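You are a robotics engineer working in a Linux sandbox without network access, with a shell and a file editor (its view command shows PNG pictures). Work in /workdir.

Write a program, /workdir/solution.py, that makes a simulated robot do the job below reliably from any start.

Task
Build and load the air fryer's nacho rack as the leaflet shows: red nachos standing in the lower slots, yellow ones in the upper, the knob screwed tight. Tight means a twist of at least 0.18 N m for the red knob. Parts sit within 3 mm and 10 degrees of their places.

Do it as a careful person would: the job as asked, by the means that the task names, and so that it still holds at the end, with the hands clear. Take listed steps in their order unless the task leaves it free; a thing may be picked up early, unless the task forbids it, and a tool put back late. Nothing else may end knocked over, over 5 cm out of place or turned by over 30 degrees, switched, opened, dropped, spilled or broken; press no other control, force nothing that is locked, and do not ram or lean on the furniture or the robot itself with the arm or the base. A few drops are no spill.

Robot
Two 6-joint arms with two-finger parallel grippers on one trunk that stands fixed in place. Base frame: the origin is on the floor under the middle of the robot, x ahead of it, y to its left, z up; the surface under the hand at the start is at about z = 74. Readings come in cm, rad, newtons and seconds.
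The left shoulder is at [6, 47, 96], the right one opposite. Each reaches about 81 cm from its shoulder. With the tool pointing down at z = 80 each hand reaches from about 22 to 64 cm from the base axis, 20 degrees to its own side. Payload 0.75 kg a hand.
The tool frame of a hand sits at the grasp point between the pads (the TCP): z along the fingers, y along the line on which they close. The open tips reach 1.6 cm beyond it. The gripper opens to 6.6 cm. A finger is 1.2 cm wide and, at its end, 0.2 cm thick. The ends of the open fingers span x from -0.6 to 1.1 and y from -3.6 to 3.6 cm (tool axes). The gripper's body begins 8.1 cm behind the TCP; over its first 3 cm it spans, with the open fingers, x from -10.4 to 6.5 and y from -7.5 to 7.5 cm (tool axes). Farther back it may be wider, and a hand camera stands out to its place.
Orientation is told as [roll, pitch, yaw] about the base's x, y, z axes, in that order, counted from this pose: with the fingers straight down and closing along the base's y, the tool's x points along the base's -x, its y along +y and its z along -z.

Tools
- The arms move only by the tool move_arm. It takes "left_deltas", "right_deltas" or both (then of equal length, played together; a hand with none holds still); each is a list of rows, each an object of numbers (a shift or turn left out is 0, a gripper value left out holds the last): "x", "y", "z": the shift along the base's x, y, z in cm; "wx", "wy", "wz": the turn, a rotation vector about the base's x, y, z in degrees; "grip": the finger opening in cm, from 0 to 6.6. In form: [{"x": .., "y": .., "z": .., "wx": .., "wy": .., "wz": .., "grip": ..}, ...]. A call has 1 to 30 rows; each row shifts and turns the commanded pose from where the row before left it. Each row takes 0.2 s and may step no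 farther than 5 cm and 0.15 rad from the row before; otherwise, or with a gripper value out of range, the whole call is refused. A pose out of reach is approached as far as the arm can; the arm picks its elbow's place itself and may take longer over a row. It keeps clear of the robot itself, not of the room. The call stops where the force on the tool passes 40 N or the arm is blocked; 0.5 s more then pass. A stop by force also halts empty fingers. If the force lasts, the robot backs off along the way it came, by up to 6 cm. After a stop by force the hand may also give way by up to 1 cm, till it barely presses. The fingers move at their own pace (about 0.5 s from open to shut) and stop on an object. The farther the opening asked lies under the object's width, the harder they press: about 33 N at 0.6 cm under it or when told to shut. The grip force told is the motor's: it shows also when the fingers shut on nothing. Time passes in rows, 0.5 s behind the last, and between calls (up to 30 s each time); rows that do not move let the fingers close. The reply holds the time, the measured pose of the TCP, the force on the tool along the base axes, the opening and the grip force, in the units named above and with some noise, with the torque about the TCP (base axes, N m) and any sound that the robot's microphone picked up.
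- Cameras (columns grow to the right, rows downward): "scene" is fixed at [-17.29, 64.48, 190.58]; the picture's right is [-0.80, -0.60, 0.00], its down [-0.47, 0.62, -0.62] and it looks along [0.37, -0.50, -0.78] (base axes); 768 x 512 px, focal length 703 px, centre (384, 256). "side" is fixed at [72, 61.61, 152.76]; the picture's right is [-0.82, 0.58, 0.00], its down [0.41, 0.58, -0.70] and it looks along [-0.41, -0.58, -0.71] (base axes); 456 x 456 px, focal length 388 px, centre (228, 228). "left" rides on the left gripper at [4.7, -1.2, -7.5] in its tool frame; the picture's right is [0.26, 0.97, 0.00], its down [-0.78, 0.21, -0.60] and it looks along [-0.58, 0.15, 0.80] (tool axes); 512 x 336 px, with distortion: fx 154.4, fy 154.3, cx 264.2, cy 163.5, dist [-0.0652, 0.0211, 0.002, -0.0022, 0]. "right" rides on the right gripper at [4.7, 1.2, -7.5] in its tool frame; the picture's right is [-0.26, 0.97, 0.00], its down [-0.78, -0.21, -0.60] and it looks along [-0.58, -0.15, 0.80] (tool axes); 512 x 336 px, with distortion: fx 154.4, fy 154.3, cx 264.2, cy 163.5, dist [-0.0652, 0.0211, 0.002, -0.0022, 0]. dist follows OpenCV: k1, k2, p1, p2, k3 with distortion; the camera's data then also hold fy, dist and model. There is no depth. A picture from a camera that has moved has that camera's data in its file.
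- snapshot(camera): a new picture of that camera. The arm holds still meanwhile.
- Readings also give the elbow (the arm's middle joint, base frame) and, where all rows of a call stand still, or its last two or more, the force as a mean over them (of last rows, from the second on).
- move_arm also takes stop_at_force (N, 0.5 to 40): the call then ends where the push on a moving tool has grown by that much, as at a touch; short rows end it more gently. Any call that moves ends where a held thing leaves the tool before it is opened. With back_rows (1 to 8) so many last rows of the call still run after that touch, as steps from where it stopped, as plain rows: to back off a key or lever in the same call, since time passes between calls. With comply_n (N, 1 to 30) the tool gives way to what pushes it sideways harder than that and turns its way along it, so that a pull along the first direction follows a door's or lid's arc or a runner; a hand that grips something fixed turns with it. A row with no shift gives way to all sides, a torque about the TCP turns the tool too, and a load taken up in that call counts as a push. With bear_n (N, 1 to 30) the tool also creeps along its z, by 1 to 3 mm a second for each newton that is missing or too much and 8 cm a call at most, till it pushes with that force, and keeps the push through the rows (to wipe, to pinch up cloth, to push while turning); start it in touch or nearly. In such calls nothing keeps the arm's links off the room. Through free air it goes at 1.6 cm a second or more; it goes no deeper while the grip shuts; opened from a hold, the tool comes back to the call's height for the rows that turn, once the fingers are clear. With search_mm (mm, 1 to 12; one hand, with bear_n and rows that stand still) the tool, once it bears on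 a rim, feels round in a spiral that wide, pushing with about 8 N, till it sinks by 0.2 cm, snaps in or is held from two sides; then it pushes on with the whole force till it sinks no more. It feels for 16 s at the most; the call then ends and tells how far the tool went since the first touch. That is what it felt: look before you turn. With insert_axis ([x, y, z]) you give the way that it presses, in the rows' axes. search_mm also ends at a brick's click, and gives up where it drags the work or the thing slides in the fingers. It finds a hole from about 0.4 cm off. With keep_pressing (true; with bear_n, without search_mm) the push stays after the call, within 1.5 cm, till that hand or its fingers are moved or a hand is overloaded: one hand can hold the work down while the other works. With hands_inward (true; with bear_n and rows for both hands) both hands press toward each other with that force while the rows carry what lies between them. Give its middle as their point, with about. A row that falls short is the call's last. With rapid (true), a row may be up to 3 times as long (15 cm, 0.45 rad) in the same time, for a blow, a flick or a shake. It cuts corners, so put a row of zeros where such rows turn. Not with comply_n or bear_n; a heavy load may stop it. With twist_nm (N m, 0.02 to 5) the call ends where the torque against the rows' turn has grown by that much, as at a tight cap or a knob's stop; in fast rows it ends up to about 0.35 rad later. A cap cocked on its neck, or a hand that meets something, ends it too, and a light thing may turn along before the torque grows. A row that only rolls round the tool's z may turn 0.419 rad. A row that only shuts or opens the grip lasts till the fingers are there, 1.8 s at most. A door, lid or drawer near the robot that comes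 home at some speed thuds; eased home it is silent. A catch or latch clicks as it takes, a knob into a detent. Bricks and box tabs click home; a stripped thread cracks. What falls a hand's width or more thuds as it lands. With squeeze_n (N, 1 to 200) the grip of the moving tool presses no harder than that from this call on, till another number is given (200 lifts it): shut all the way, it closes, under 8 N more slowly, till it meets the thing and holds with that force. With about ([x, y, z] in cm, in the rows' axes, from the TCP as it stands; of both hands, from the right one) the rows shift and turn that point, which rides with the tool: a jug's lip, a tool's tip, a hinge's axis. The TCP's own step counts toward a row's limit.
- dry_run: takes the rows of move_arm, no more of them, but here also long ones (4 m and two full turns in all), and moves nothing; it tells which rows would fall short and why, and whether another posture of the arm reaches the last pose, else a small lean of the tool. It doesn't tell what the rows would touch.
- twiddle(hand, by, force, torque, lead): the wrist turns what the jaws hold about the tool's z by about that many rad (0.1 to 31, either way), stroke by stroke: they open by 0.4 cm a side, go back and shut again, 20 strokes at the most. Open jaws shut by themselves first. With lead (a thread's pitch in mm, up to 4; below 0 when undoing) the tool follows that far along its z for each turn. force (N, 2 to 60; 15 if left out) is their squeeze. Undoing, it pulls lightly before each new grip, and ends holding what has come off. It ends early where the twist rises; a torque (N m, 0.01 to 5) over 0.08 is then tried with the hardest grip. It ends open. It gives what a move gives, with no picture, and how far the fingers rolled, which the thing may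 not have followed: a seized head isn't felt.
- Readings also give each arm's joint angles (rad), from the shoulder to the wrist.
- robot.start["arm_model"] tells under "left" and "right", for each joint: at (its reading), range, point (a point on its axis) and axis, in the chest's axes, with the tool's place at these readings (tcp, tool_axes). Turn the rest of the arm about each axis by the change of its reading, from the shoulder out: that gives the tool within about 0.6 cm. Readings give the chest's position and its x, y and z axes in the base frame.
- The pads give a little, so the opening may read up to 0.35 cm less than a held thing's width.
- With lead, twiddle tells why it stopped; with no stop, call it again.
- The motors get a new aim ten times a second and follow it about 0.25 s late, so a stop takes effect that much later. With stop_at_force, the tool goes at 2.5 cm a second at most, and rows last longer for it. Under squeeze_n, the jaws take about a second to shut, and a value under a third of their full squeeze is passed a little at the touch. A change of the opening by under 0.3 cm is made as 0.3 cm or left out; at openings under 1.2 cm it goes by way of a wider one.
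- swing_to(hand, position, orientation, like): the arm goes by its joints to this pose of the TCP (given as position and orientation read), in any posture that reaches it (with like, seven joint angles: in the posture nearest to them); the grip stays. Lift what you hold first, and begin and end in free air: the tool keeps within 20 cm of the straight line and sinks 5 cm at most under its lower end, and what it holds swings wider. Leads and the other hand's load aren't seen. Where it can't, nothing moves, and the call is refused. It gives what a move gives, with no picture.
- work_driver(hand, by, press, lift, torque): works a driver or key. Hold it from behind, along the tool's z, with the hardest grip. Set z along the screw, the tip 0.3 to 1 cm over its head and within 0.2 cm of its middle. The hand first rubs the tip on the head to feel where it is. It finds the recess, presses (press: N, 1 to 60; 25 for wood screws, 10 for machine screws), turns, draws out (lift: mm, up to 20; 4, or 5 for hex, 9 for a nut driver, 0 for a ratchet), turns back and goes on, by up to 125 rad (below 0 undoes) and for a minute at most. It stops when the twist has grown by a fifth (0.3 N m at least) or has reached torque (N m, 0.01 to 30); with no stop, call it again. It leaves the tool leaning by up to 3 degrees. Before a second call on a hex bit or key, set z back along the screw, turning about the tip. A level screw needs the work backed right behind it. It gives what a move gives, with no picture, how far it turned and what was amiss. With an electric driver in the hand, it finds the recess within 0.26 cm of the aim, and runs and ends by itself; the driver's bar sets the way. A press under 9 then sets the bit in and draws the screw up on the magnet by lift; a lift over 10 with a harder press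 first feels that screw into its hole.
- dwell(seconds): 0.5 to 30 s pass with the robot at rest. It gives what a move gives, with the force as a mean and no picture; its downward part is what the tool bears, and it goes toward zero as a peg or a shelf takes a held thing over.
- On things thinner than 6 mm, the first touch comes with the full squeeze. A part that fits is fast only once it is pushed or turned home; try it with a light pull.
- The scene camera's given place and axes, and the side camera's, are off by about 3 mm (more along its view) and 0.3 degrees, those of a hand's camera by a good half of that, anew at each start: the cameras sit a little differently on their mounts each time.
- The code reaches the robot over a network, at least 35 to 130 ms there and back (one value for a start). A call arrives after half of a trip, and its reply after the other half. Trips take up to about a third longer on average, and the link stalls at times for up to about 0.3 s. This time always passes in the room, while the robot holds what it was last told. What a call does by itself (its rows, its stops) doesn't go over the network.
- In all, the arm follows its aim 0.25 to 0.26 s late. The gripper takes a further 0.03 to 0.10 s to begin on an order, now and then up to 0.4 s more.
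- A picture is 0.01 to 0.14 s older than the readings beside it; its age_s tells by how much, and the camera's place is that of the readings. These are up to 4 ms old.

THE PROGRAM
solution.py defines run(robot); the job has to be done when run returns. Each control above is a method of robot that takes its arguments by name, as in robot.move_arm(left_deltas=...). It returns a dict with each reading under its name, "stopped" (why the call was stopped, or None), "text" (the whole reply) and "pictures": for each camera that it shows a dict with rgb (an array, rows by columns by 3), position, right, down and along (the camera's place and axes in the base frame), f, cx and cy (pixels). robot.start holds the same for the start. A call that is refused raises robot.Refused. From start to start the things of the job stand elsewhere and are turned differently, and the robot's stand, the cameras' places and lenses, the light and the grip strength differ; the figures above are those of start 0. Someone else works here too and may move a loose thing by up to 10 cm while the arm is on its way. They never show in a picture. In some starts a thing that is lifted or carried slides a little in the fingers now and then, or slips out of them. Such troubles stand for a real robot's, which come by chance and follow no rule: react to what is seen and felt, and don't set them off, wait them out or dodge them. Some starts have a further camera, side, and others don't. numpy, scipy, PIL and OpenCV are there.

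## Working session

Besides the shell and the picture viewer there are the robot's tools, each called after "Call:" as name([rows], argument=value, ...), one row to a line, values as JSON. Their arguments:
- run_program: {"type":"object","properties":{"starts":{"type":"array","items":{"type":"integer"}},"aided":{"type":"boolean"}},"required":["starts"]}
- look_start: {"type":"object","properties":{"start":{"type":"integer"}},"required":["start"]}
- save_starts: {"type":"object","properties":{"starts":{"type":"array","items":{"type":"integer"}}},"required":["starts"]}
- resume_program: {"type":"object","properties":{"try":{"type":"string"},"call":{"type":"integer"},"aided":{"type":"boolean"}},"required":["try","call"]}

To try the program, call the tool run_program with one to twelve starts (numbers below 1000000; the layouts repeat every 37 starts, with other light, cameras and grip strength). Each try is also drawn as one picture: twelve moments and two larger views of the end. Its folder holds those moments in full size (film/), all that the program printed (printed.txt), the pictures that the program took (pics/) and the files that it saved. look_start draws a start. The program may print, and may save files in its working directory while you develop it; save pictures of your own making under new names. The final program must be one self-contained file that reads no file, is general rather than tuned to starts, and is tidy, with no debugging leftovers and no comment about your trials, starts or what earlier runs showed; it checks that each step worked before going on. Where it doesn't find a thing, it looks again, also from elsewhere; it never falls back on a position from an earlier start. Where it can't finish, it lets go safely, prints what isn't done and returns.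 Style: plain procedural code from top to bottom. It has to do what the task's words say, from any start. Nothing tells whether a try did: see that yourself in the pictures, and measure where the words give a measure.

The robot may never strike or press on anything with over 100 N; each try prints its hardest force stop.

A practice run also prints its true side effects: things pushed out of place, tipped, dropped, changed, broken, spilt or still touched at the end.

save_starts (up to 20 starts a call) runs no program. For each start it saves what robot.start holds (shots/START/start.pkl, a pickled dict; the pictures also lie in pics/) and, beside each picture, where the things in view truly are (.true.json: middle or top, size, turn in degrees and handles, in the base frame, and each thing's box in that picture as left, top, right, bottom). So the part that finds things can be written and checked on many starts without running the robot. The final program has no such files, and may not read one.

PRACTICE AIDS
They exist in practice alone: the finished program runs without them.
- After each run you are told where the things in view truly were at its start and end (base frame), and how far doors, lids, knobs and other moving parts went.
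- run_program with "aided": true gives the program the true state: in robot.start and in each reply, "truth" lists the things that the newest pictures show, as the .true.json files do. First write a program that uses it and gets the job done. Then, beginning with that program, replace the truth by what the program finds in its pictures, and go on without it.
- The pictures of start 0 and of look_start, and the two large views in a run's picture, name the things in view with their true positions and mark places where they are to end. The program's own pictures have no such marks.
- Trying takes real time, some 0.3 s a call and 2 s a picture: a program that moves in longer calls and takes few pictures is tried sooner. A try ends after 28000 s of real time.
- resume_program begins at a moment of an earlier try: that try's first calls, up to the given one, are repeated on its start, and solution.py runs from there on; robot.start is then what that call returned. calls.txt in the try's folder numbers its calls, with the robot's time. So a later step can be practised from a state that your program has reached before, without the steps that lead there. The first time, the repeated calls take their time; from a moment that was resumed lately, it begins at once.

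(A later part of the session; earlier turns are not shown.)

```bash
cd /workdir && cat src/d_find.py
```

```text
# ---------------------------------------------------------------- the things of the job

def tube(radius, low, high, count=40):
    return np.r_[ring(radius, low, count), ring(radius, high, count)]


def box(length, width, low, high):
    return np.array([(a * length / 2, b * width / 2, z) for a in (-1, 1) for b in (-1, 1) for z in (low, high)])


def dark_paint(view):
    return view.rgb[..., 2]


def black_paint(view):
    return 2 * view.rgb[..., 2] - view.rgb[..., 0]


def steel_paint(view):
    return -view.rgb[..., 0]


def wood_paint(view):
    return view.rgb[..., 2] - view.rgb[..., 0]


def red_paint(view):
    return 2 * view.rgb[..., 1] - view.rgb[..., 0] - view.rgb[..., 2]


def yellow_paint(view):
    return -red_paint(view)


PAINTS = {"black": black_paint, "red": red_paint, "yellow": yellow_paint, "dark": dark_paint, "wood": wood_paint, "grey": rack_paint}
BOSS, SHOULDER, TIP = 1.1, 8.55, 10.1
POST_TIP = tube(0.3, SHOULDER, TIP, 16)
NACHO = np.array([(x + 0.35 * np.cos(a), y, z + 0.35 * np.sin(a)) for x, z in ((-2.23, 0.35), (2.23, 0.35), (0, 4.15))
                  for a in np.arange(12) * np.pi / 6 for y in (-0.15, 0.15)])
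NACHO_BACK = np.array([(side * 2.0 * t, 0, 4.25 - 3.6 * t) for side in (-1, 1) for t in np.linspace(0, 0.6, 6)])

# Each thing's origin is under its middle. z: the height at which its colour is sought; pinch and width: where
# and how thick it is gripped; lean and reach: how far the tool may lean and the arm stretch with it; tilt: how
# far a nacho can tip over in its slots; opening: how wide the fingers may be between them.
THINGS = {
    "pan": dict(colours=[DARK], radius=8.9, height=1.6, z=1.0, pinch=8.0, width=0.95, lean=56, reach=56.3, paint="dark",
                bodies=[np.r_[ring(8.76, 0, 60), ring(8.9, 1.53, 60)]], spin=1e-4),
    "rack": dict(colours=[GREY], radius=8.45, height=2.1, z=0.5, pinch=1.62, width=2.4, lean=34, reach=57.5, paint="grey",
                 bodies=HOLES, spin=0.3, tilt=9 * DEG, opening=3.0,
                 slots=[turn(z=45 * k * DEG) @ shift(5.3, 0, PLATE) for k in range(8)]),
    "riser": dict(colours=[DARK, GREY], radius=1.35, height=3.57, z=2.2, pinch=2.5, width=2.66, lean=50, reach=REACH,
                  paint="black", bodies=[tube(1.33, 0, 3.57, 24)], spin=1e-4),
    "knob": dict(colours=[RED], radius=1.35, height=3.06, z=2.5, pinch=2.2, width=2.65, lean=48, reach=REACH, paint="red",
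                 bodies=[apply(turn(z=22.5 * DEG), tube(1.4, 1.75, 3.06, 8))], spin=0.3),
    "stand": dict(radius=8.0, z=1.2, paint="wood", bodies=[box(25.0, 7.17, 0, 1.17)], spin=0.1, tilt=4 * DEG, opening=2.4,
                  slots=[placed((k - 3.5) * 3.1, 0, 1.2, np.pi / 2) for k in range(8)]),
}


def new_thing(name):
    return SimpleNamespace(name=name, pose=None, foot=0.0, load=[None] * 8, trouble=[0] * 8,
                           square=None, home=None, **THINGS[name])


def refit(thing, view, pose, spread=None):
    """A thing's pose near the given one, and how well the picture bears it out, from 0 to 1."""
    if spread is None:
        spread = (1, 1, 0.15, 0.02, 0.02, thing.spin) if thing.foot else (1, 1, 0.05, 0.002, 0.002, thing.spin)
    widths = {"rack": (4, 3, 2, 1.5), "stand": (10, 6, 3, 2, 1.5)}.get(thing.name, (6, 3, 2, 1.5))
    pose, share, count = fit([view], PAINTS[thing.paint], thing.bodies, pose, spread, widths)
    if VERBOSE: print('  refit', thing.name, six(pose), round(share, 2), count) #DEV
    unhidden = 1 - 0.04 * sum(map(bool, thing.load)) if thing.name == "rack" else 1
    return pose, share / unhidden * min(1, count / (8 * thing.radius))


def guess_stand(views, near, within):
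    """The rough pose of a nacho stand, its long axis pointing away from the robot, in a list."""
    points, kinds = top_view(views, near, within + 15, job.table + 1.5)
    reds = cv2.blur((kinds == RED).astype(np.float32), (25, 25)) > 0.004
    cells, best = grid((0, 0), 15, CELL, 0), (0.45, [])
    for yaw in np.arange(-88, 90, 4) * DEG:
        local = abs(apply(turn(z=-yaw), cells))
        score = stand_out(kinds, [WOOD, RED], np.maximum(local[..., 0] - 12.5, local[..., 1] - 3.7))
        score *= (apart(points.T, near).T <= within) * (0.7 + 0.3 * reds)
        if score.max() > best[0]:
            best = score.max(), [placed(*points[np.unravel_index(score.argmax(), score.shape)][:2], job.table, yaw)]
    return best[1]


def guesses(thing, view, near, within):
    """Rough poses that a thing may have, within some distance of a place."""
    found, foot = [], job.table + thing.foot
    large = [other for other in job.loose if thing.name == "riser" and other.radius > 2]
    places = [middle for middle in find_discs([view], thing.colours, thing.radius, foot + thing.z, near, within)
              if between_stands(middle) and all(apart(middle, other.pose[:3, 3]) > 8.5 for other in large)]
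    for middle in places[:6]:
        guess = shift(middle[0], middle[1], foot)
        if thing.name == "rack":
            guess = match_holes(view, guess, 1.2)
        if thing.name in ("rack", "knob"):
            found += [guess, guess @ turn(z=22.5 * DEG)]
        else:
            found += [shift(*k * heading(bearing(view.pose[:3, 3], middle))) @ guess for k in (0, -0.9, 0.9)]
    return found


def seek(thing, views, near, within):
    """The pose of a thing that stands within some distance of a place, or None."""
    rough = guess_stand(views, near, within) if thing.name == "stand" else None
    best = 0.25 if rough else 0.55, None
    for view in views:
        for guess in guesses(thing, view, near, within) if rough is None else rough:
            pose, merit = refit(thing, view, guess)
            if thing.radius < 2:
                rim = outline(view, apply(pose, thing.bodies[0]))[0]
                merit *= np.isfinite(sample(view, view.clear, rim[None])).mean() ** 0.5
            merit -= 0.004 * apart(pose[:3, 3], view.pose[:3, 3])
            if merit > best[0]:
                best = merit, pose
    return best[1]


def note(thing, pose):
    """Keep a thing's pose. A rack on the post keeps the order of its slots, and tells where the pan is."""
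    if thing is job.pan:
        pose = placed(*pose[:3, 3], yaw_of(thing.pose))
    if thing is job.tier:
        pose = pose @ turn(z=45 * DEG * round((yaw_of(thing.pose) - yaw_of(pose)) / (45 * DEG)))
        note(job.pan, shift(z=-thing.foot) @ pose)
    thing.pose = pose


def see_again(thing, view):
    """Refine a thing's pose from a picture. Returns whether it is still about where it was."""
    pose, merit = refit(thing, view, thing.pose)
    if merit < 0.45 and thing.name == "rack":
        pose, merit = refit(thing, view, match_holes(view, thing.pose, 0.9, 9))
    if merit >= 0.45:
        note(thing, pose)
    return merit >= 0.45


def see_post(view):
    """Refine the pan's place from the bright tip of its post."""
    pose, share, count = fit([view], steel_paint, [POST_TIP], job.pan.pose, (0.3, 0.3, 0.02, 1e-4, 1e-4, 1e-4),
                             (5, 3, 2, 1.5))
    if VERBOSE: print('  post', six(pose), share, count) #DEV
    if share > 0.45 and count > 8 and apart(pose[:3, 3], job.pan.pose[:3, 3]) < 0.3:
        note(job.pan, pose)


def square_up(view, rack):
    """Turn a rack's pose by an eighth if need be, so that its axes lie as the square hole in its hub."""
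    hole = box(0.95, 0.95, 2.09, 2.1)
    fits = [fit([view], rack_paint, [hole], rack.pose @ turn(z=yaw), (0.05, 0.05, 0.02, 1e-4, 1e-4, 1e-4), (2, 1.5))[1]
            for yaw in (0, 45 * DEG)]
    if VERBOSE: print('  square', fits) #DEV
    if fits[1] > fits[0]:
        rack.pose = rack.pose @ turn(z=45 * DEG)


def between_stands(point):
    return all(arm.stand.pose is None or side_of(arm) * apply(inv(arm.stand.pose), point)[1] < -3.5 for arm in job.arms)


def nacho_colour(views, pose, tilt):
    """'red' or 'yellow' for a nacho that stands at the pose, upright or tipped over by tilt, else None."""
    value = 0.0
    for angle in (0, -tilt, tilt):
        values = [sample(view, red_paint(view), apply(pose @ turn(x=angle), NACHO_BACK)[None]) for view in views]
        if np.isfinite(values).sum() > 3:
            value = max(value, np.nanmedian(values), key=abs)
    if VERBOSE: print('  chroma', round(value)) #DEV
    return "red" if value < -20 else "yellow" if value > 12 else None


def floor_plan(views, near):
    """For each cell of the table: how far it is from the table's edge, and from things that are no parts of the job."""
    points, kinds = top_view(views, near, 70, job.table)
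    blue = cv2.morphologyEx((kinds == BLUE).astype(np.uint8), cv2.MORPH_OPEN, np.ones((3, 3)))
    _, parts, stats, _ = cv2.connectedComponentsWithStats(blue)
    large = np.isin(parts, 1 + np.flatnonzero(stats[1:, cv2.CC_STAT_AREA] > 0.1 * stats[1:, cv2.CC_STAT_AREA].max()))
    table = np.zeros_like(blue)
    cv2.fillConvexPoly(table, cv2.convexHull(cv2.findNonZero(large.astype(np.uint8))), 1)
    taken = (table > 0) & (blue == 0)
    for x, y, radius, top in obstacles():
        taken &= apart(points.T, (x, y)).T > radius + 2.5
    taken = cv2.morphologyEx(taken.astype(np.uint8), cv2.MORPH_OPEN, np.ones((7, 7)))
    edge, room, depth = (CELL * cv2.distanceTransform(m, cv2.DIST_L2, cv2.DIST_MASK_PRECISE)
                         for m in (table, 1 - taken, taken))
    return SimpleNamespace(points=points, edge=edge, room=room - depth)


def obstacles(without=()):
    """The things of the job as upright cylinders: x, y, radius and the height of the top."""
    found = []
    for thing in job.loose + [arm.stand for arm in job.arms]:
        if any(thing is other for other in without):
            continue
        if thing.name == "stand":
            found += [(*(thing.pose @ slot)[:2, 3], 3.8, job.table + 5.7) for slot in thing.slots]
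        else:
            found.append((*thing.pose[:2, 3], thing.radius, job.table + thing.height))
    return found


# ---------------------------------------------------------------- looking round

def side_of(arm):
    return np.sign(arm.shoulder[1])


def park(arm):
    """Raise the hand and take it back to its own side."""
    home = tool_at(arm.shoulder + 30 * heading(-10 * DEG * side_of(arm)) + (0, 0, job.table + 24 - arm.shoulder[2]), 0)
    if apart(where(arm)[:3, 3], home[:3, 3]) > 3:
        travel(arm, home)


def travel(arm, pose, clear=None, **options):
    """Go up, across at a safe height over the table, and down to the pose. The other arm makes way first."""
    if job.busy is not arm:
        other, job.busy = job.busy, None
        if other is not None:
            park(other)
        job.busy = arm
    if clear is None:
        clear = job.top + (6.5 if arm.holding else 4.0)
    stops = []
    for end in (where(arm), pose):
        high = shift(z=max(job.table + clear - end[2, 3], 0)) @ end
        while not reaches(arm, high) and high[2, 3] > end[2, 3] + 0.1:
            high = shift(*-0.3 * heading(bearing(arm.shoulder, high[:3, 3]))) @ high
        stops.append(high)
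    return glide(arm, *stops, pose, **options)


def look_over(arm, middle, aside=0.0):
    """Pictures from high up that together show the table round a point."""
    views = []
    for ahead in (-15, 2, 19):
        travel(arm, vantage(arm, np.r_[middle[0] + ahead, middle[1] + aside, job.table], 36, 0.0))
        views.append(look(arm))
    return views


def locate(arm, thing):
    """Look for a thing where it was last seen, then farther round. Returns the pictures."""
    thing = job.tier if thing is job.pan and job.tier else thing
    last = thing.pose[:3, 3]
    for distance, within in ((22, 12), (32, 16), (None, 45)):
        if distance is None:
            views = look_over(arm, last, 8 * side_of(arm))
        else:
            travel(arm, vantage(arm, last + (0, 0, thing.z), distance), rest=1)
            views = [look(arm)]
            if thing.radius > 2 and see_again(thing, views[0]):
                return views
        pose = seek(thing, views, last, within)
        if pose is not None:
            note(thing, pose)
            return views
    raise Unfinished("the %s was not found" % thing.name)


def agree_on_pan(middle):
    """Turn each arm's frame about its shoulder till both arms see the pan in the same place."""
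    seen = [seek(job.pan, arm.views, middle, 40) for arm in job.arms]
    if any(pose is None for pose in seen):
        return
    levers = [np.cross((0, 0, 1), pose[:3, 3] - arm.shoulder)[:2] for arm, pose in zip(job.arms, seen)]
    angles = np.linalg.solve(np.c_[levers[0], -levers[1]], seen[1][:2, 3] - seen[0][:2, 3])
    print('agree', angles * 1000) #DEV
    if abs(angles).max() < 0.04:
        for arm, angle in zip(job.arms, angles):
            swing = shift(*arm.shoulder) @ turn(z=angle) @ shift(*-arm.shoulder)
            arm.offsets[0] += angle
            for thing in arm.views + [arm.rack]:
                thing.pose = swing @ thing.pose


def survey():
    """Calibrate both arms on their racks, find all the things and map the table."""
    for arm in job.arms:
        home = arm.shoulder + 45 * heading(-33 * DEG * side_of(arm))
        seen = [make_view(arm, job.robot.start["pictures"][arm.side])]
        for aside in (0, -10, 10, None):
            places = find_discs(seen, [GREY], 8.4, job.table + 0.5, home, 24)
            arm.rack.pose = calibrate(arm, shift(*places[0])) if places else None
            if arm.rack.pose is not None or aside is None:
                break
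            seen = look_over(arm, home, aside)
        need(arm.rack.pose is not None, "the %s rack was not found" % arm.side)
        arm.views = look_over(arm, arm.rack.pose[:3, 3])
    middle = (job.arms[0].rack.pose[:3, 3] + job.arms[1].rack.pose[:3, 3]) / 2
    agree_on_pan(middle)
    for aside in (-12, 12, None):
        views = job.arms[0].views + job.arms[1].views
        for arm in job.arms:
            if arm.stand.pose is None:
                arm.stand.pose = seek(arm.stand, arm.views, arm.rack.pose[:3, 3] + (5, 18 * side_of(arm), 0), 22)
        for part in job.loose:
            if part.pose is None and (part is job.pan or job.pan.pose is not None):
                part.pose = seek(part, views, middle, 45)
        missing = [thing.name for thing in job.loose + [arm.stand for arm in job.arms] if thing.pose is None]
        if not missing or aside is None:
            break
        for arm in job.arms:
            arm.views = look_over(arm, arm.rack.pose[:3, 3] + (4, 0, 0), aside * side_of(arm))
    need(not missing, "not found: " + ", ".join(missing))
    job.floor = floor_plan(views, middle)
    for arm in job.arms: arm.views = None #DEV


def begin(robot):
    job.robot, job.table, job.busy, job.tier, job.top = robot, 74.0, None, None, TIP
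    job.arms = [new_arm(side, robot.start) for side in ("left", "right")]
    job.pan, job.riser, job.knob = job.loose = [new_thing(name) for name in ("pan", "riser", "knob")]
    for arm in job.arms:
        arm.rack, arm.stand = new_thing("rack"), new_thing("stand")
        job.loose.append(arm.rack)
    take(robot.start)
```

```bash
cd /workdir && cat src/e_hand.py src/f_stack.py
```

```text
# ---------------------------------------------------------------- gripping and carrying

PINCH = 1.0
HOUSING = np.r_[[(x, y, -8.1) for x in np.linspace(-10.4, 6.5, 12) for y in np.linspace(-7.5, 7.5, 9)],
                [(x, y, z) for x, z in ((6.5, -6.2), (5.2, -6.6), (4.0, -7.0)) for y in (-3, -1.5, 0, 1.5, 3)]]


def pinch_at(point, yaw, lean):
    """The tool's pose that has the point between the fingers' ends."""
    return tool_at(point, yaw, lean) @ shift(z=-PINCH)


def comfortable(arm, pose, reach=REACH):
    q = inverse(arm, pose)
    return reaches(arm, pose, reach) and 0.33 < q[4] < 2.1 and abs(q[3]) < 1.85 and abs(q[5]) < 2.9


def at_cells(field, points):
    """The values that a map of the table has under the points."""
    cells = np.rint((points - job.floor.points[0, 0]) / CELL).astype(int).clip(0, len(field) - 1)
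    return field[cells[..., 0], cells[..., 1]]


def awkwardness(arm, pose, opening, without):
    """What counts against a grip: a wrist turned far round, and a hand near the table or the things on it."""
    fingers = np.concatenate([(FINGER + (0, opening / 2, 0)) * (1, side, 1) for side in (-1, 1)])
    points = apply(pose, np.r_[fingers, HOUSING])
    things = np.array(obstacles(without) + [(*job.pan.pose[:2, 3], 0.3 if job.top == TIP else 1.4, job.table + job.top)])
    beside = np.linalg.norm(points[:, None, :2] - things[:, :2], axis=2) - things[:, 2]
    foreign = at_cells(job.floor.room, points) + 0.3 * (points[:, 2] - job.table)
    clearance = min(np.maximum(beside, points[:, None, 2] - things[:, 3]).min(), foreign.min(),
                    points[len(fingers):, 2].min() - job.table)
    return 2 * abs(wrap(yaw_of(pose) - bearing(arm.shoulder, pose[:3, 3]))) + 25 * max(0.0, 1.1 - clearance)


def grip_costs(arm, part, foot, lean, yaws, rise):
    """For each yaw, how awkward it is to hold the part with its foot at a place and to raise it from there."""
    poses = [pinch_at(np.add(foot, (0, 0, part.pinch)), yaw, lean) for yaw in yaws]
    without = [part, job.pan] if foot[2] > job.table + 0.5 else [part]
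    return np.array([awkwardness(arm, pose, part.width + 2, without)
                     if comfortable(arm, pose, part.reach) and comfortable(arm, shift(z=rise) @ pose, part.reach)
                     else np.inf for pose in poses])


def plan_grip(arm, part, foot, rise, twist=None, step=10, most=90):
    """The cheapest way to take a part and set it down with its foot at a place: cost, grip here, grip there.

    twist, if given, is the turn that the part must get, up to quarter turns. The grips tried lie step degrees
    apart and lean by most degrees at most.
    """
    yaws, best = yaw_of(part.pose) + np.arange(0, 360, step) * DEG, (np.inf, None, None)
    for lean in np.arange(0, min(part.lean, most) + 1, 2) * DEG:
        if lean / DEG > best[0]:
            break
        costs = (grip_costs(arm, part, part.pose[:3, 3], lean, yaws, min(rise, 4))[:, None]
                 + grip_costs(arm, part, foot, lean, yaws + (twist or 0.0), rise) + lean / DEG)
        if twist is not None:
            costs[abs(wrap(yaws[:, None] - yaws, 90 * DEG)) > DEG] = np.inf
        i, j = np.unravel_index(costs.argmin(), costs.shape)
        if costs[i, j] < best[0]:
            best = (costs[i, j], pinch_at(part.pose[:3, 3] + (0, 0, part.pinch), yaws[i], lean),
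                    pinch_at(np.add(foot, (0, 0, part.pinch)), yaws[j] + (twist or 0.0), lean))
    return best


def look_closely(arm, part, grasp):
    """Look at a part from just above its grip. Returns whether it is still there."""
    open_to(arm, part.width + 2)
    travel(arm, grasp @ shift(z=-3.2), rest=1)
    view = look(arm)
    if not see_again(job.tier if part is job.pan and job.tier else part, view):
        return False
    if part is job.pan and not job.tier:
        see_post(view)
    if part.name == "rack":
        square_up(view, part)
    return True


def close_in(arm, grasp, width, force=FIRM):
    """Go down to a grip from just above it, and shut the fingers. Returns whether they hold a thing of that width."""
    glide(arm, shift(z=1.1) @ grasp, speed=8.0)
    lower(arm, grasp, 0.6)
    if shut_on(arm, width, force):
        if VERBOSE: print('  took', arm.opening, err(arm, grasp)) #DEV
        return True
    print('MISSED', DEV.n, width, arm.opening, err(arm, grasp)) #DEV
    let_go(arm, width)
    return False


def in_fingers(arm, pose):
    """The pose, in the tool's frame, of a thing that was at a pose and has been gripped about its middle."""
    held = inv(where(arm)) @ pose
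    held[1, 3] = 0.0
    return held


def take_part(arm, part, grasp, force=FIRM):
    """Grip a part that the hand is above. Returns its pose in the hand, or None."""
    grasp = shift(*part.pose[:3, 3] + (0, 0, part.pinch) - apply(grasp, (0, 0, PINCH))) @ grasp
    return in_fingers(arm, part.pose) if close_in(arm, grasp, part.width, force) else None


def let_go(arm, width):
    """Open the fingers and draw them back."""
    open_to(arm, min(max(width, arm.opening) + 1.2, WIDE))
    glide(arm, shift(z=2) @ where(arm) @ shift(z=-2.0), speed=10.0, rest=1)


def set_down(arm, part, held, end):
    """Put a held part on the table and let go."""
    travel(arm, shift(z=1.5) @ end, speed=12.0)
    lower(arm, shift(z=-0.05) @ end, 0.6)
    pose = where(arm) @ held
    part.pose = placed(*pose[:2, 3], job.table, yaw_of(pose))
    let_go(arm, part.width)


def carry(arm, part, spot):
    """Move a small part to a free spot on the table."""
    for _ in range(4):
        locate(arm, part)
        cost, grasp, end = plan_grip(arm, part, spot, 5.0)
        need(cost < np.inf, "the %s is out of reach" % part.name)
        print('carry', part.name, arm.side, round(cost, 1), six(grasp @ DOWN), six(end @ DOWN)) #DEV
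        held = take_part(arm, part, grasp) if look_closely(arm, part, grasp) else None
        if held is not None:
            try:
                return set_down(arm, part, held, end)
            except Dropped:
                part.pose = shift(*where(arm)[:2, 3], job.table)
    raise Unfinished("the %s could not be moved" % part.name)


# ---------------------------------------------------------------- making room

def free_cells(radius, without):
    """The table's cells, and at each the gap that a disc there leaves to the other things."""
    points = job.floor.points
    gaps = [apart(points.T, thing).T - thing[2] for thing in obstacles(without)]
    return points, np.min(gaps + [job.floor.room], 0) - radius


def small_parts():
    return [part for part in job.loose if part.radius < 2]


def pan_route(main, most):
    """Straight legs along which the pan slides to within a distance of the main arm, and as near the other as may be."""
    points, gaps = free_cells(job.pan.radius, [job.pan] + small_parts())
    gaps = np.minimum(gaps, job.floor.edge - 5.7)
    cost = 0.3 * np.maximum(11 - job.floor.edge, 0) + 1.4 * np.maximum(8.5 - job.floor.edge, 0)
    cost += 0.6 * np.maximum(3 - gaps, 0)
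    for arm in job.arms:
        distance = apart(points.T, arm.shoulder).T
        cost += 3 * np.maximum(distance - (most if arm is main else 67), 0) + (arm is not main) * np.maximum(distance - 57, 0)
    for part in small_parts():
        cost += 1.5 * (apart(points.T, part.pose[:3, 3]).T < 12)
    route, ends = [job.pan.pose[:3, 3]], points[gaps > 0.8]
    for _ in range(3):
        ways = route[-1] + (ends - route[-1]) * np.linspace(0, 1, 30)[:, None, None]
        open_way = at_cells(gaps, ways).min(0) >= min(0.8, at_cells(gaps, route[-1]) - 0.2)
        gains = np.where(open_way, at_cells(cost, route[-1]) - at_cells(cost, ends), 0) - 0.02 * apart(ends.T, route[-1])
        if len(ends) == 0 or gains.max() < 2.5:
            break
        route.append(ends[gains.argmax()])
    return route


def side_spot(arm, part, way):
    """A free place for a small part, well within the arm's reach and away from the pan's way."""
    points, gaps = free_cells(part.radius, [part])
    distance = apart(points.T, arm.shoulder).T
    cost = (4 * np.maximum(4 - gaps, 0) + 4 * np.maximum(3.5 - job.floor.edge, 0) + 2 * np.maximum(distance - 53, 0)
            + 2 * np.maximum(28 - distance, 0) + 0.1 * apart(points.T, part.pose[:3, 3]).T
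            + 2 * np.maximum(17 - np.min([apart(points.T, point).T for point in way], 0), 0))
    for other in job.arms:
        cost += 100 * (side_of(other) * apply(inv(other.stand.pose), points)[..., 1] > -7)
    return points[np.unravel_index(cost.argmin(), cost.shape)]


def nearer_arm(pose):
    return min(job.arms, key=lambda arm: apart(arm.shoulder, pose[:3, 3]))


def slide_pan(spot):
    """Slide the pan straight to a spot, by its post or the hub of the upper rack: it is too heavy to lift."""
    arm = min(job.arms, key=lambda arm: plan_grip(arm, job.pan, spot, 0.0)[0])
    expected = job.pan.pose[:3, 3]
    locate(arm, job.pan)
    cost, grasp, end = plan_grip(arm, job.pan, spot, 0.0, 0.0)
    if grasp is None:
        cost, grasp, end = plan_grip(arm, job.pan, spot, 0.0)
    need(cost < np.inf, "the pan is out of reach")
    if apart(expected, job.pan.pose[:3, 3]) > 2 or not look_closely(arm, job.pan, grasp):
        return
    held = take_part(arm, job.pan, grasp)
    if held is not None:
        print('slide', arm.side, six(grasp @ DOWN), six(end @ DOWN)) #DEV
        try:
            glide(arm, shift(z=where(arm)[2, 3] - end[2, 3]) @ end, speed=4.0, rest=1)
        except Dropped:
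            pass
        if VERBOSE: print('  slid', err(arm, end), arm.force, arm.opening) #DEV
        pose = where(arm) @ held
        pose = placed(*pose[:2, 3], job.table, yaw_of(pose))
        if job.tier:
            job.tier.pose = pose @ inv(job.pan.pose) @ job.tier.pose
        job.pan.pose = pose
        let_go(arm, job.pan.width)
        locate(arm, job.pan)


def bring_pan(main, most=54.5):
    """Move the pan to where the arms reach it, and the small parts out of its way."""
    for _ in range(12):
        route = pan_route(main, most)
        print('pan route', np.array(route)[:, :2].round(1).tolist(), np.array([apart(a.shoulder, route[-1]) for a in job.arms]), main.side) #DEV
        if len(route) == 1:
            return
        way = np.concatenate([np.linspace(a, b, 12) for a, b in zip(route, route[1:])])
        for part in small_parts():
            if apart(way[2:].T, part.pose[:3, 3]).min() < 11.5:
                arm = nearer_arm(part.pose)
                carry(arm, part, side_spot(arm, part, way))
        slide_pan(route[1])


# ---------------------------------------------------------------- stacking on the post

def find_post(arm, by_touch):
    """Find how the square post is turned: as the rack on it, or by touch.

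    The jaws come closest when they lie flat on two of the post's sides.
    """
    pan, felt, turns = job.pan, [], np.arange(90) * DEG
    locate(arm, pan)
    for _ in range(12):
        grasp = plan_grip(arm, pan, pan.pose[:3, 3], 0.0, step=90)[1]
        need(grasp is not None, "the pan is out of reach")
        if not felt:
            seen = look_closely(arm, pan, grasp)
            if seen and not by_touch:
                pan.pose = placed(*pan.pose[:3, 3], yaw_of(job.tier.pose))
                return
            if not seen or take_part(arm, pan, grasp) is None:
                locate(arm, pan)
                continue
        else:
            glide(arm, grasp)
            if not shut_on(arm, pan.width):
                felt = []
                let_go(arm, pan.width)
                continue
        felt = felt[-1:] + [(yaw_of(where(arm)), arm.opening)]
        print('feel', round(felt[-1][0] / DEG), arm.opening) #DEV
        middle = apply(where(arm) @ in_fingers(arm, shift(z=pan.pinch) @ pan.pose), (0, 0, 0))
        open_to(arm, pan.width + 2)
        if felt[-1][1] < 0.83:
            pan.pose = placed(*middle[:2], pan.pose[2, 3], felt[-1][0])
            glide(arm, shift(z=4) @ where(arm))
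            if look_closely(arm, pan, grasp):
                return
            felt = []
            continue
        misfit = sum(weight * (0.8 * (abs(np.cos(turns - yaw)) + abs(np.sin(turns - yaw))) - 0.05 - width) ** 2
                     for weight, (yaw, width) in zip((3, 1), felt[::-1]))
        pan.pose = placed(*middle[:2], pan.pose[2, 3], turns[misfit.argmin()])
    raise Unfinished("the pan's post was not found")


def in_hand(arm, part, held):
    """Look at a held part, since it may have slid in the fingers."""
    view = look(arm)
    seen, merit = refit(part, view, view.tool @ held, (0.3, 0.3, 0.3, 0.05, 0.05, part.spin / 3))
    if VERBOSE: print('  in hand', six(inv(view.tool @ held) @ seen)) #DEV
    return held if merit < 0.45 else inv(view.tool) @ seen


def sink(arm, goal, step, slack=0.55):
    """Lower the tool to the goal; where the held part rests on an edge, stir it till it goes on."""
    left = lower(arm, goal, step)
    for radius in (0.12, 0.2, 0.3, 0.4):
        if left < slack:
            break
        print('wiggle', DEV.n, radius, err(arm, goal), arm.force) #DEV
        wiggle(arm, radius, 0.4 * radius)
        if where(arm)[2, 3] - goal[2, 3] < left - 0.15:
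            left = lower(arm, goal, step)
    return left < slack


def slide_on(arm, seated, seat):
    """Lower a held part over the post till the tool is at its seated pose. Returns whether it got there."""
    stages = (TIP + 0.15, 0.5), (SHOULDER + 0.15, 0.4), (SHOULDER - 1.0, 0.3), (seat, 0.9)
    return all(sink(arm, shift(z=height - seat) @ seated, step) for height, step in stages)


def try_on_post(arm, part, seat):
    """Take a part and slide it down the post, till its foot is at the given height. Returns whether it got there."""
    locate(arm, part)
    foot, rise = job.pan.pose[:3, 3] + (0, 0, seat), TIP + 1.5 - seat
    grasp = plan_grip(arm, part, foot, rise)[1]
    need(grasp is not None, "the %s is out of reach" % part.name)
    if not look_closely(arm, part, grasp):
        return False
    twist = yaw_of(job.pan.pose) - yaw_of(part.pose) if part.name == "rack" else None
    cost, grasp, end = plan_grip(arm, part, foot, rise, twist)
    print('put', part.name, arm.side, round(cost, 1), six(grasp @ DOWN), six(end @ DOWN)) #DEV
    held = take_part(arm, part, grasp)
    if held is None:
        return False
    grasp = where(arm)
    travel(arm, shift(z=rise) @ end, rest=1, speed=14.0)
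    held = in_hand(arm, part, held)
    yaw = yaw_of(where(arm) @ held)
    if twist is not None:
        yaw += wrap(yaw_of(job.pan.pose) - yaw, 90 * DEG)
    if slide_on(arm, placed(*foot, yaw) @ inv(held), seat):
        part.pose = placed(*foot, yaw)
        let_go(arm, part.width)
        return True
    glide(arm, shift(z=rise) @ end, speed=5.0)
    set_down(arm, part, held, grasp)
    return False


def put_on_post(arm, part):
    """Put a rack or the riser on the post, on top of what is there."""
    seat = job.pan.height if job.tier else BOSS
    for attempt in range(5):
        if part.name == "rack":
            find_post(arm, attempt > 0 or job.tier is None)
        else:
            locate(arm, job.pan)
        try:
            if try_on_post(arm, part, seat):
                break
        except Dropped:
            part.pose = shift(*where(arm)[:2, 3], job.table)
    else:
        raise Unfinished("the %s did not go on the post" % part.name)
    job.loose = [other for other in job.loose if other is not part]
    part.foot, job.pan.height = seat, seat + part.height
    if part.name == "rack":
        job.tier = part
        locate(arm, part)
        print('tier', six(part.pose)) #DEV
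        need(abs(part.pose[2, 3] - job.table - seat) < 0.55, "the rack is not seated")
    if part is job.riser:
        job.pan.pinch = SHOULDER - 0.25
    elif seat > BOSS:
        job.pan.pinch, job.pan.width = seat + part.pinch, part.width


# ---------------------------------------------------------------- the knob

THREAD, TIGHT, PRESS = 0.55, 0.26, 2.5


def set_knob(arm):
    """Take the knob and set it on the post's threaded tip. Returns its pose in the hand, or None."""
    knob, seat = job.knob, job.pan.height
    locate(arm, job.pan)
    foot = job.pan.pose[:3, 3] + (0, 0, seat + THREAD)
    locate(arm, knob)
    cost, grasp, end = plan_grip(arm, knob, foot, 2.0, step=45, most=0)
    print('knob', arm.side, round(cost, 1)) #DEV
    if cost > 20:
        carry(arm, knob, side_spot(arm, knob, [foot]))
        return None
    held = take_part(arm, knob, grasp) if look_closely(arm, knob, grasp) else None
    if held is None:
        return None
    grasp = where(arm)
    travel(arm, shift(z=2.0) @ end, rest=1)
    held = in_hand(arm, knob, held)
    resting = placed(*foot, yaw_of(where(arm) @ held)) @ inv(held)
    lower(arm, shift(z=TIP + 0.15 - seat - THREAD) @ resting, 0.5)
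    if sink(arm, resting, 0.25, 0.4):
        print('knob rests', err(arm, resting)) #DEV
        knob.pose = resting @ held
        return held
    glide(arm, shift(z=2.0) @ end, speed=5.0)
    set_down(arm, knob, held, grasp)
    return None


def regrip_knob(arm):
    """Grip the knob on the post anew, with the wrist turned far back. Returns its pose in the hand, or None."""
    knob = job.knob
    for _ in range(3):
        yaw = bearing(arm.shoulder, knob.pose[:3, 3]) + 125 * DEG
        grasp = pinch_at(apply(knob.pose, (0, 0, knob.pinch)), yaw + wrap(yaw_of(knob.pose) - yaw, 45 * DEG), 0)
        held = take_part(arm, knob, grasp, GENTLE) if look_closely(arm, knob, grasp) else None
        if held is not None:
            return held
        locate(arm, job.pan)
        bring_pan(arm)
        knob.pose = placed(*job.pan.pose[:2, 3], knob.pose[2, 3], yaw_of(knob.pose))
    return None


def tighten(arm, friction):
    """Turn on in small steps. Returns whether the twist has come up to TIGHT."""
    bear(arm, PRESS)
    twists = [0.0, 0.0]
    while len(twists) < 16 and np.mean(twists[-3:]) < TIGHT:
        roll(arm, 1.5 * DEG, 1, rest=3)
        twists.append(arm.twist - friction)
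    print('tighten', np.array(twists[2:]), 'friction', round(friction, 2)) #DEV
    return np.mean(twists[-3:]) >= TIGHT


def turn_knob(arm, held):
    """Screw the knob down stroke by stroke, pressing so that the pan stays. Returns whether it is tight."""
    knob, frictions, tight = job.knob, [], False
    for _ in range(20):
        squeeze(arm, FIRM)
        bear(arm, PRESS)
        roll(arm, 0.1, 1, rest=3)
        frictions.append(arm.twist)
        if roll(arm, 2.55 - arm.q[5], 30, twist_nm=0.12):
            tight = tighten(arm, max(np.median(frictions), 0.03))
        pose = where(arm) @ held
        knob.pose = placed(*pose[:2, 3], knob.pose[2, 3], yaw_of(pose))
        print('stroke', DEV.n, 'q5', round(arm.q[5], 2), six(knob.pose), 'over seat', round(knob.pose[2, 3] - job.pan.pose[2, 3] - job.pan.height, 2), round(frictions[-1], 2), arm.opening, [(t['centre'], t['yaw']) for t in truth('pan')]) #DEV
        bear(arm, 0.7)
        squeeze(arm, GENTLE)
        let_go(arm, knob.width)
        held = None if tight else regrip_knob(arm)
        if held is None:
            return tight
    let_go(arm, knob.width)
    raise Unfinished("the knob does not come tight")


def screw_knob(arm):
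    """Screw the knob on the post, tight."""
    knob = job.knob
    for _ in range(6):
        try:
            held = set_knob(arm)
            if held is None:
                continue
            job.loose = [other for other in job.loose if other is not knob]
            knob.foot, job.top = job.pan.height, job.pan.height + knob.height
            if turn_knob(arm, held):
                break
        except Dropped:
            pass
        knob.foot, knob.pose = 0.0, shift(*where(arm)[:2, 3], job.table)
    else:
        raise Unfinished("the knob did not go on the post")
    job.pan.pinch, job.pan.width = knob.foot + knob.pinch, knob.width
    view = locate(arm, job.pan)[-1]
    see_again(knob, view)
    print('knob over seat', knob.pose[2, 3] - job.pan.pose[2, 3] - knob.foot) #DEV
    need(knob.pose[2, 3] - job.pan.pose[2, 3] < knob.foot + 0.4, "the knob is tight but not down on the rack")
```

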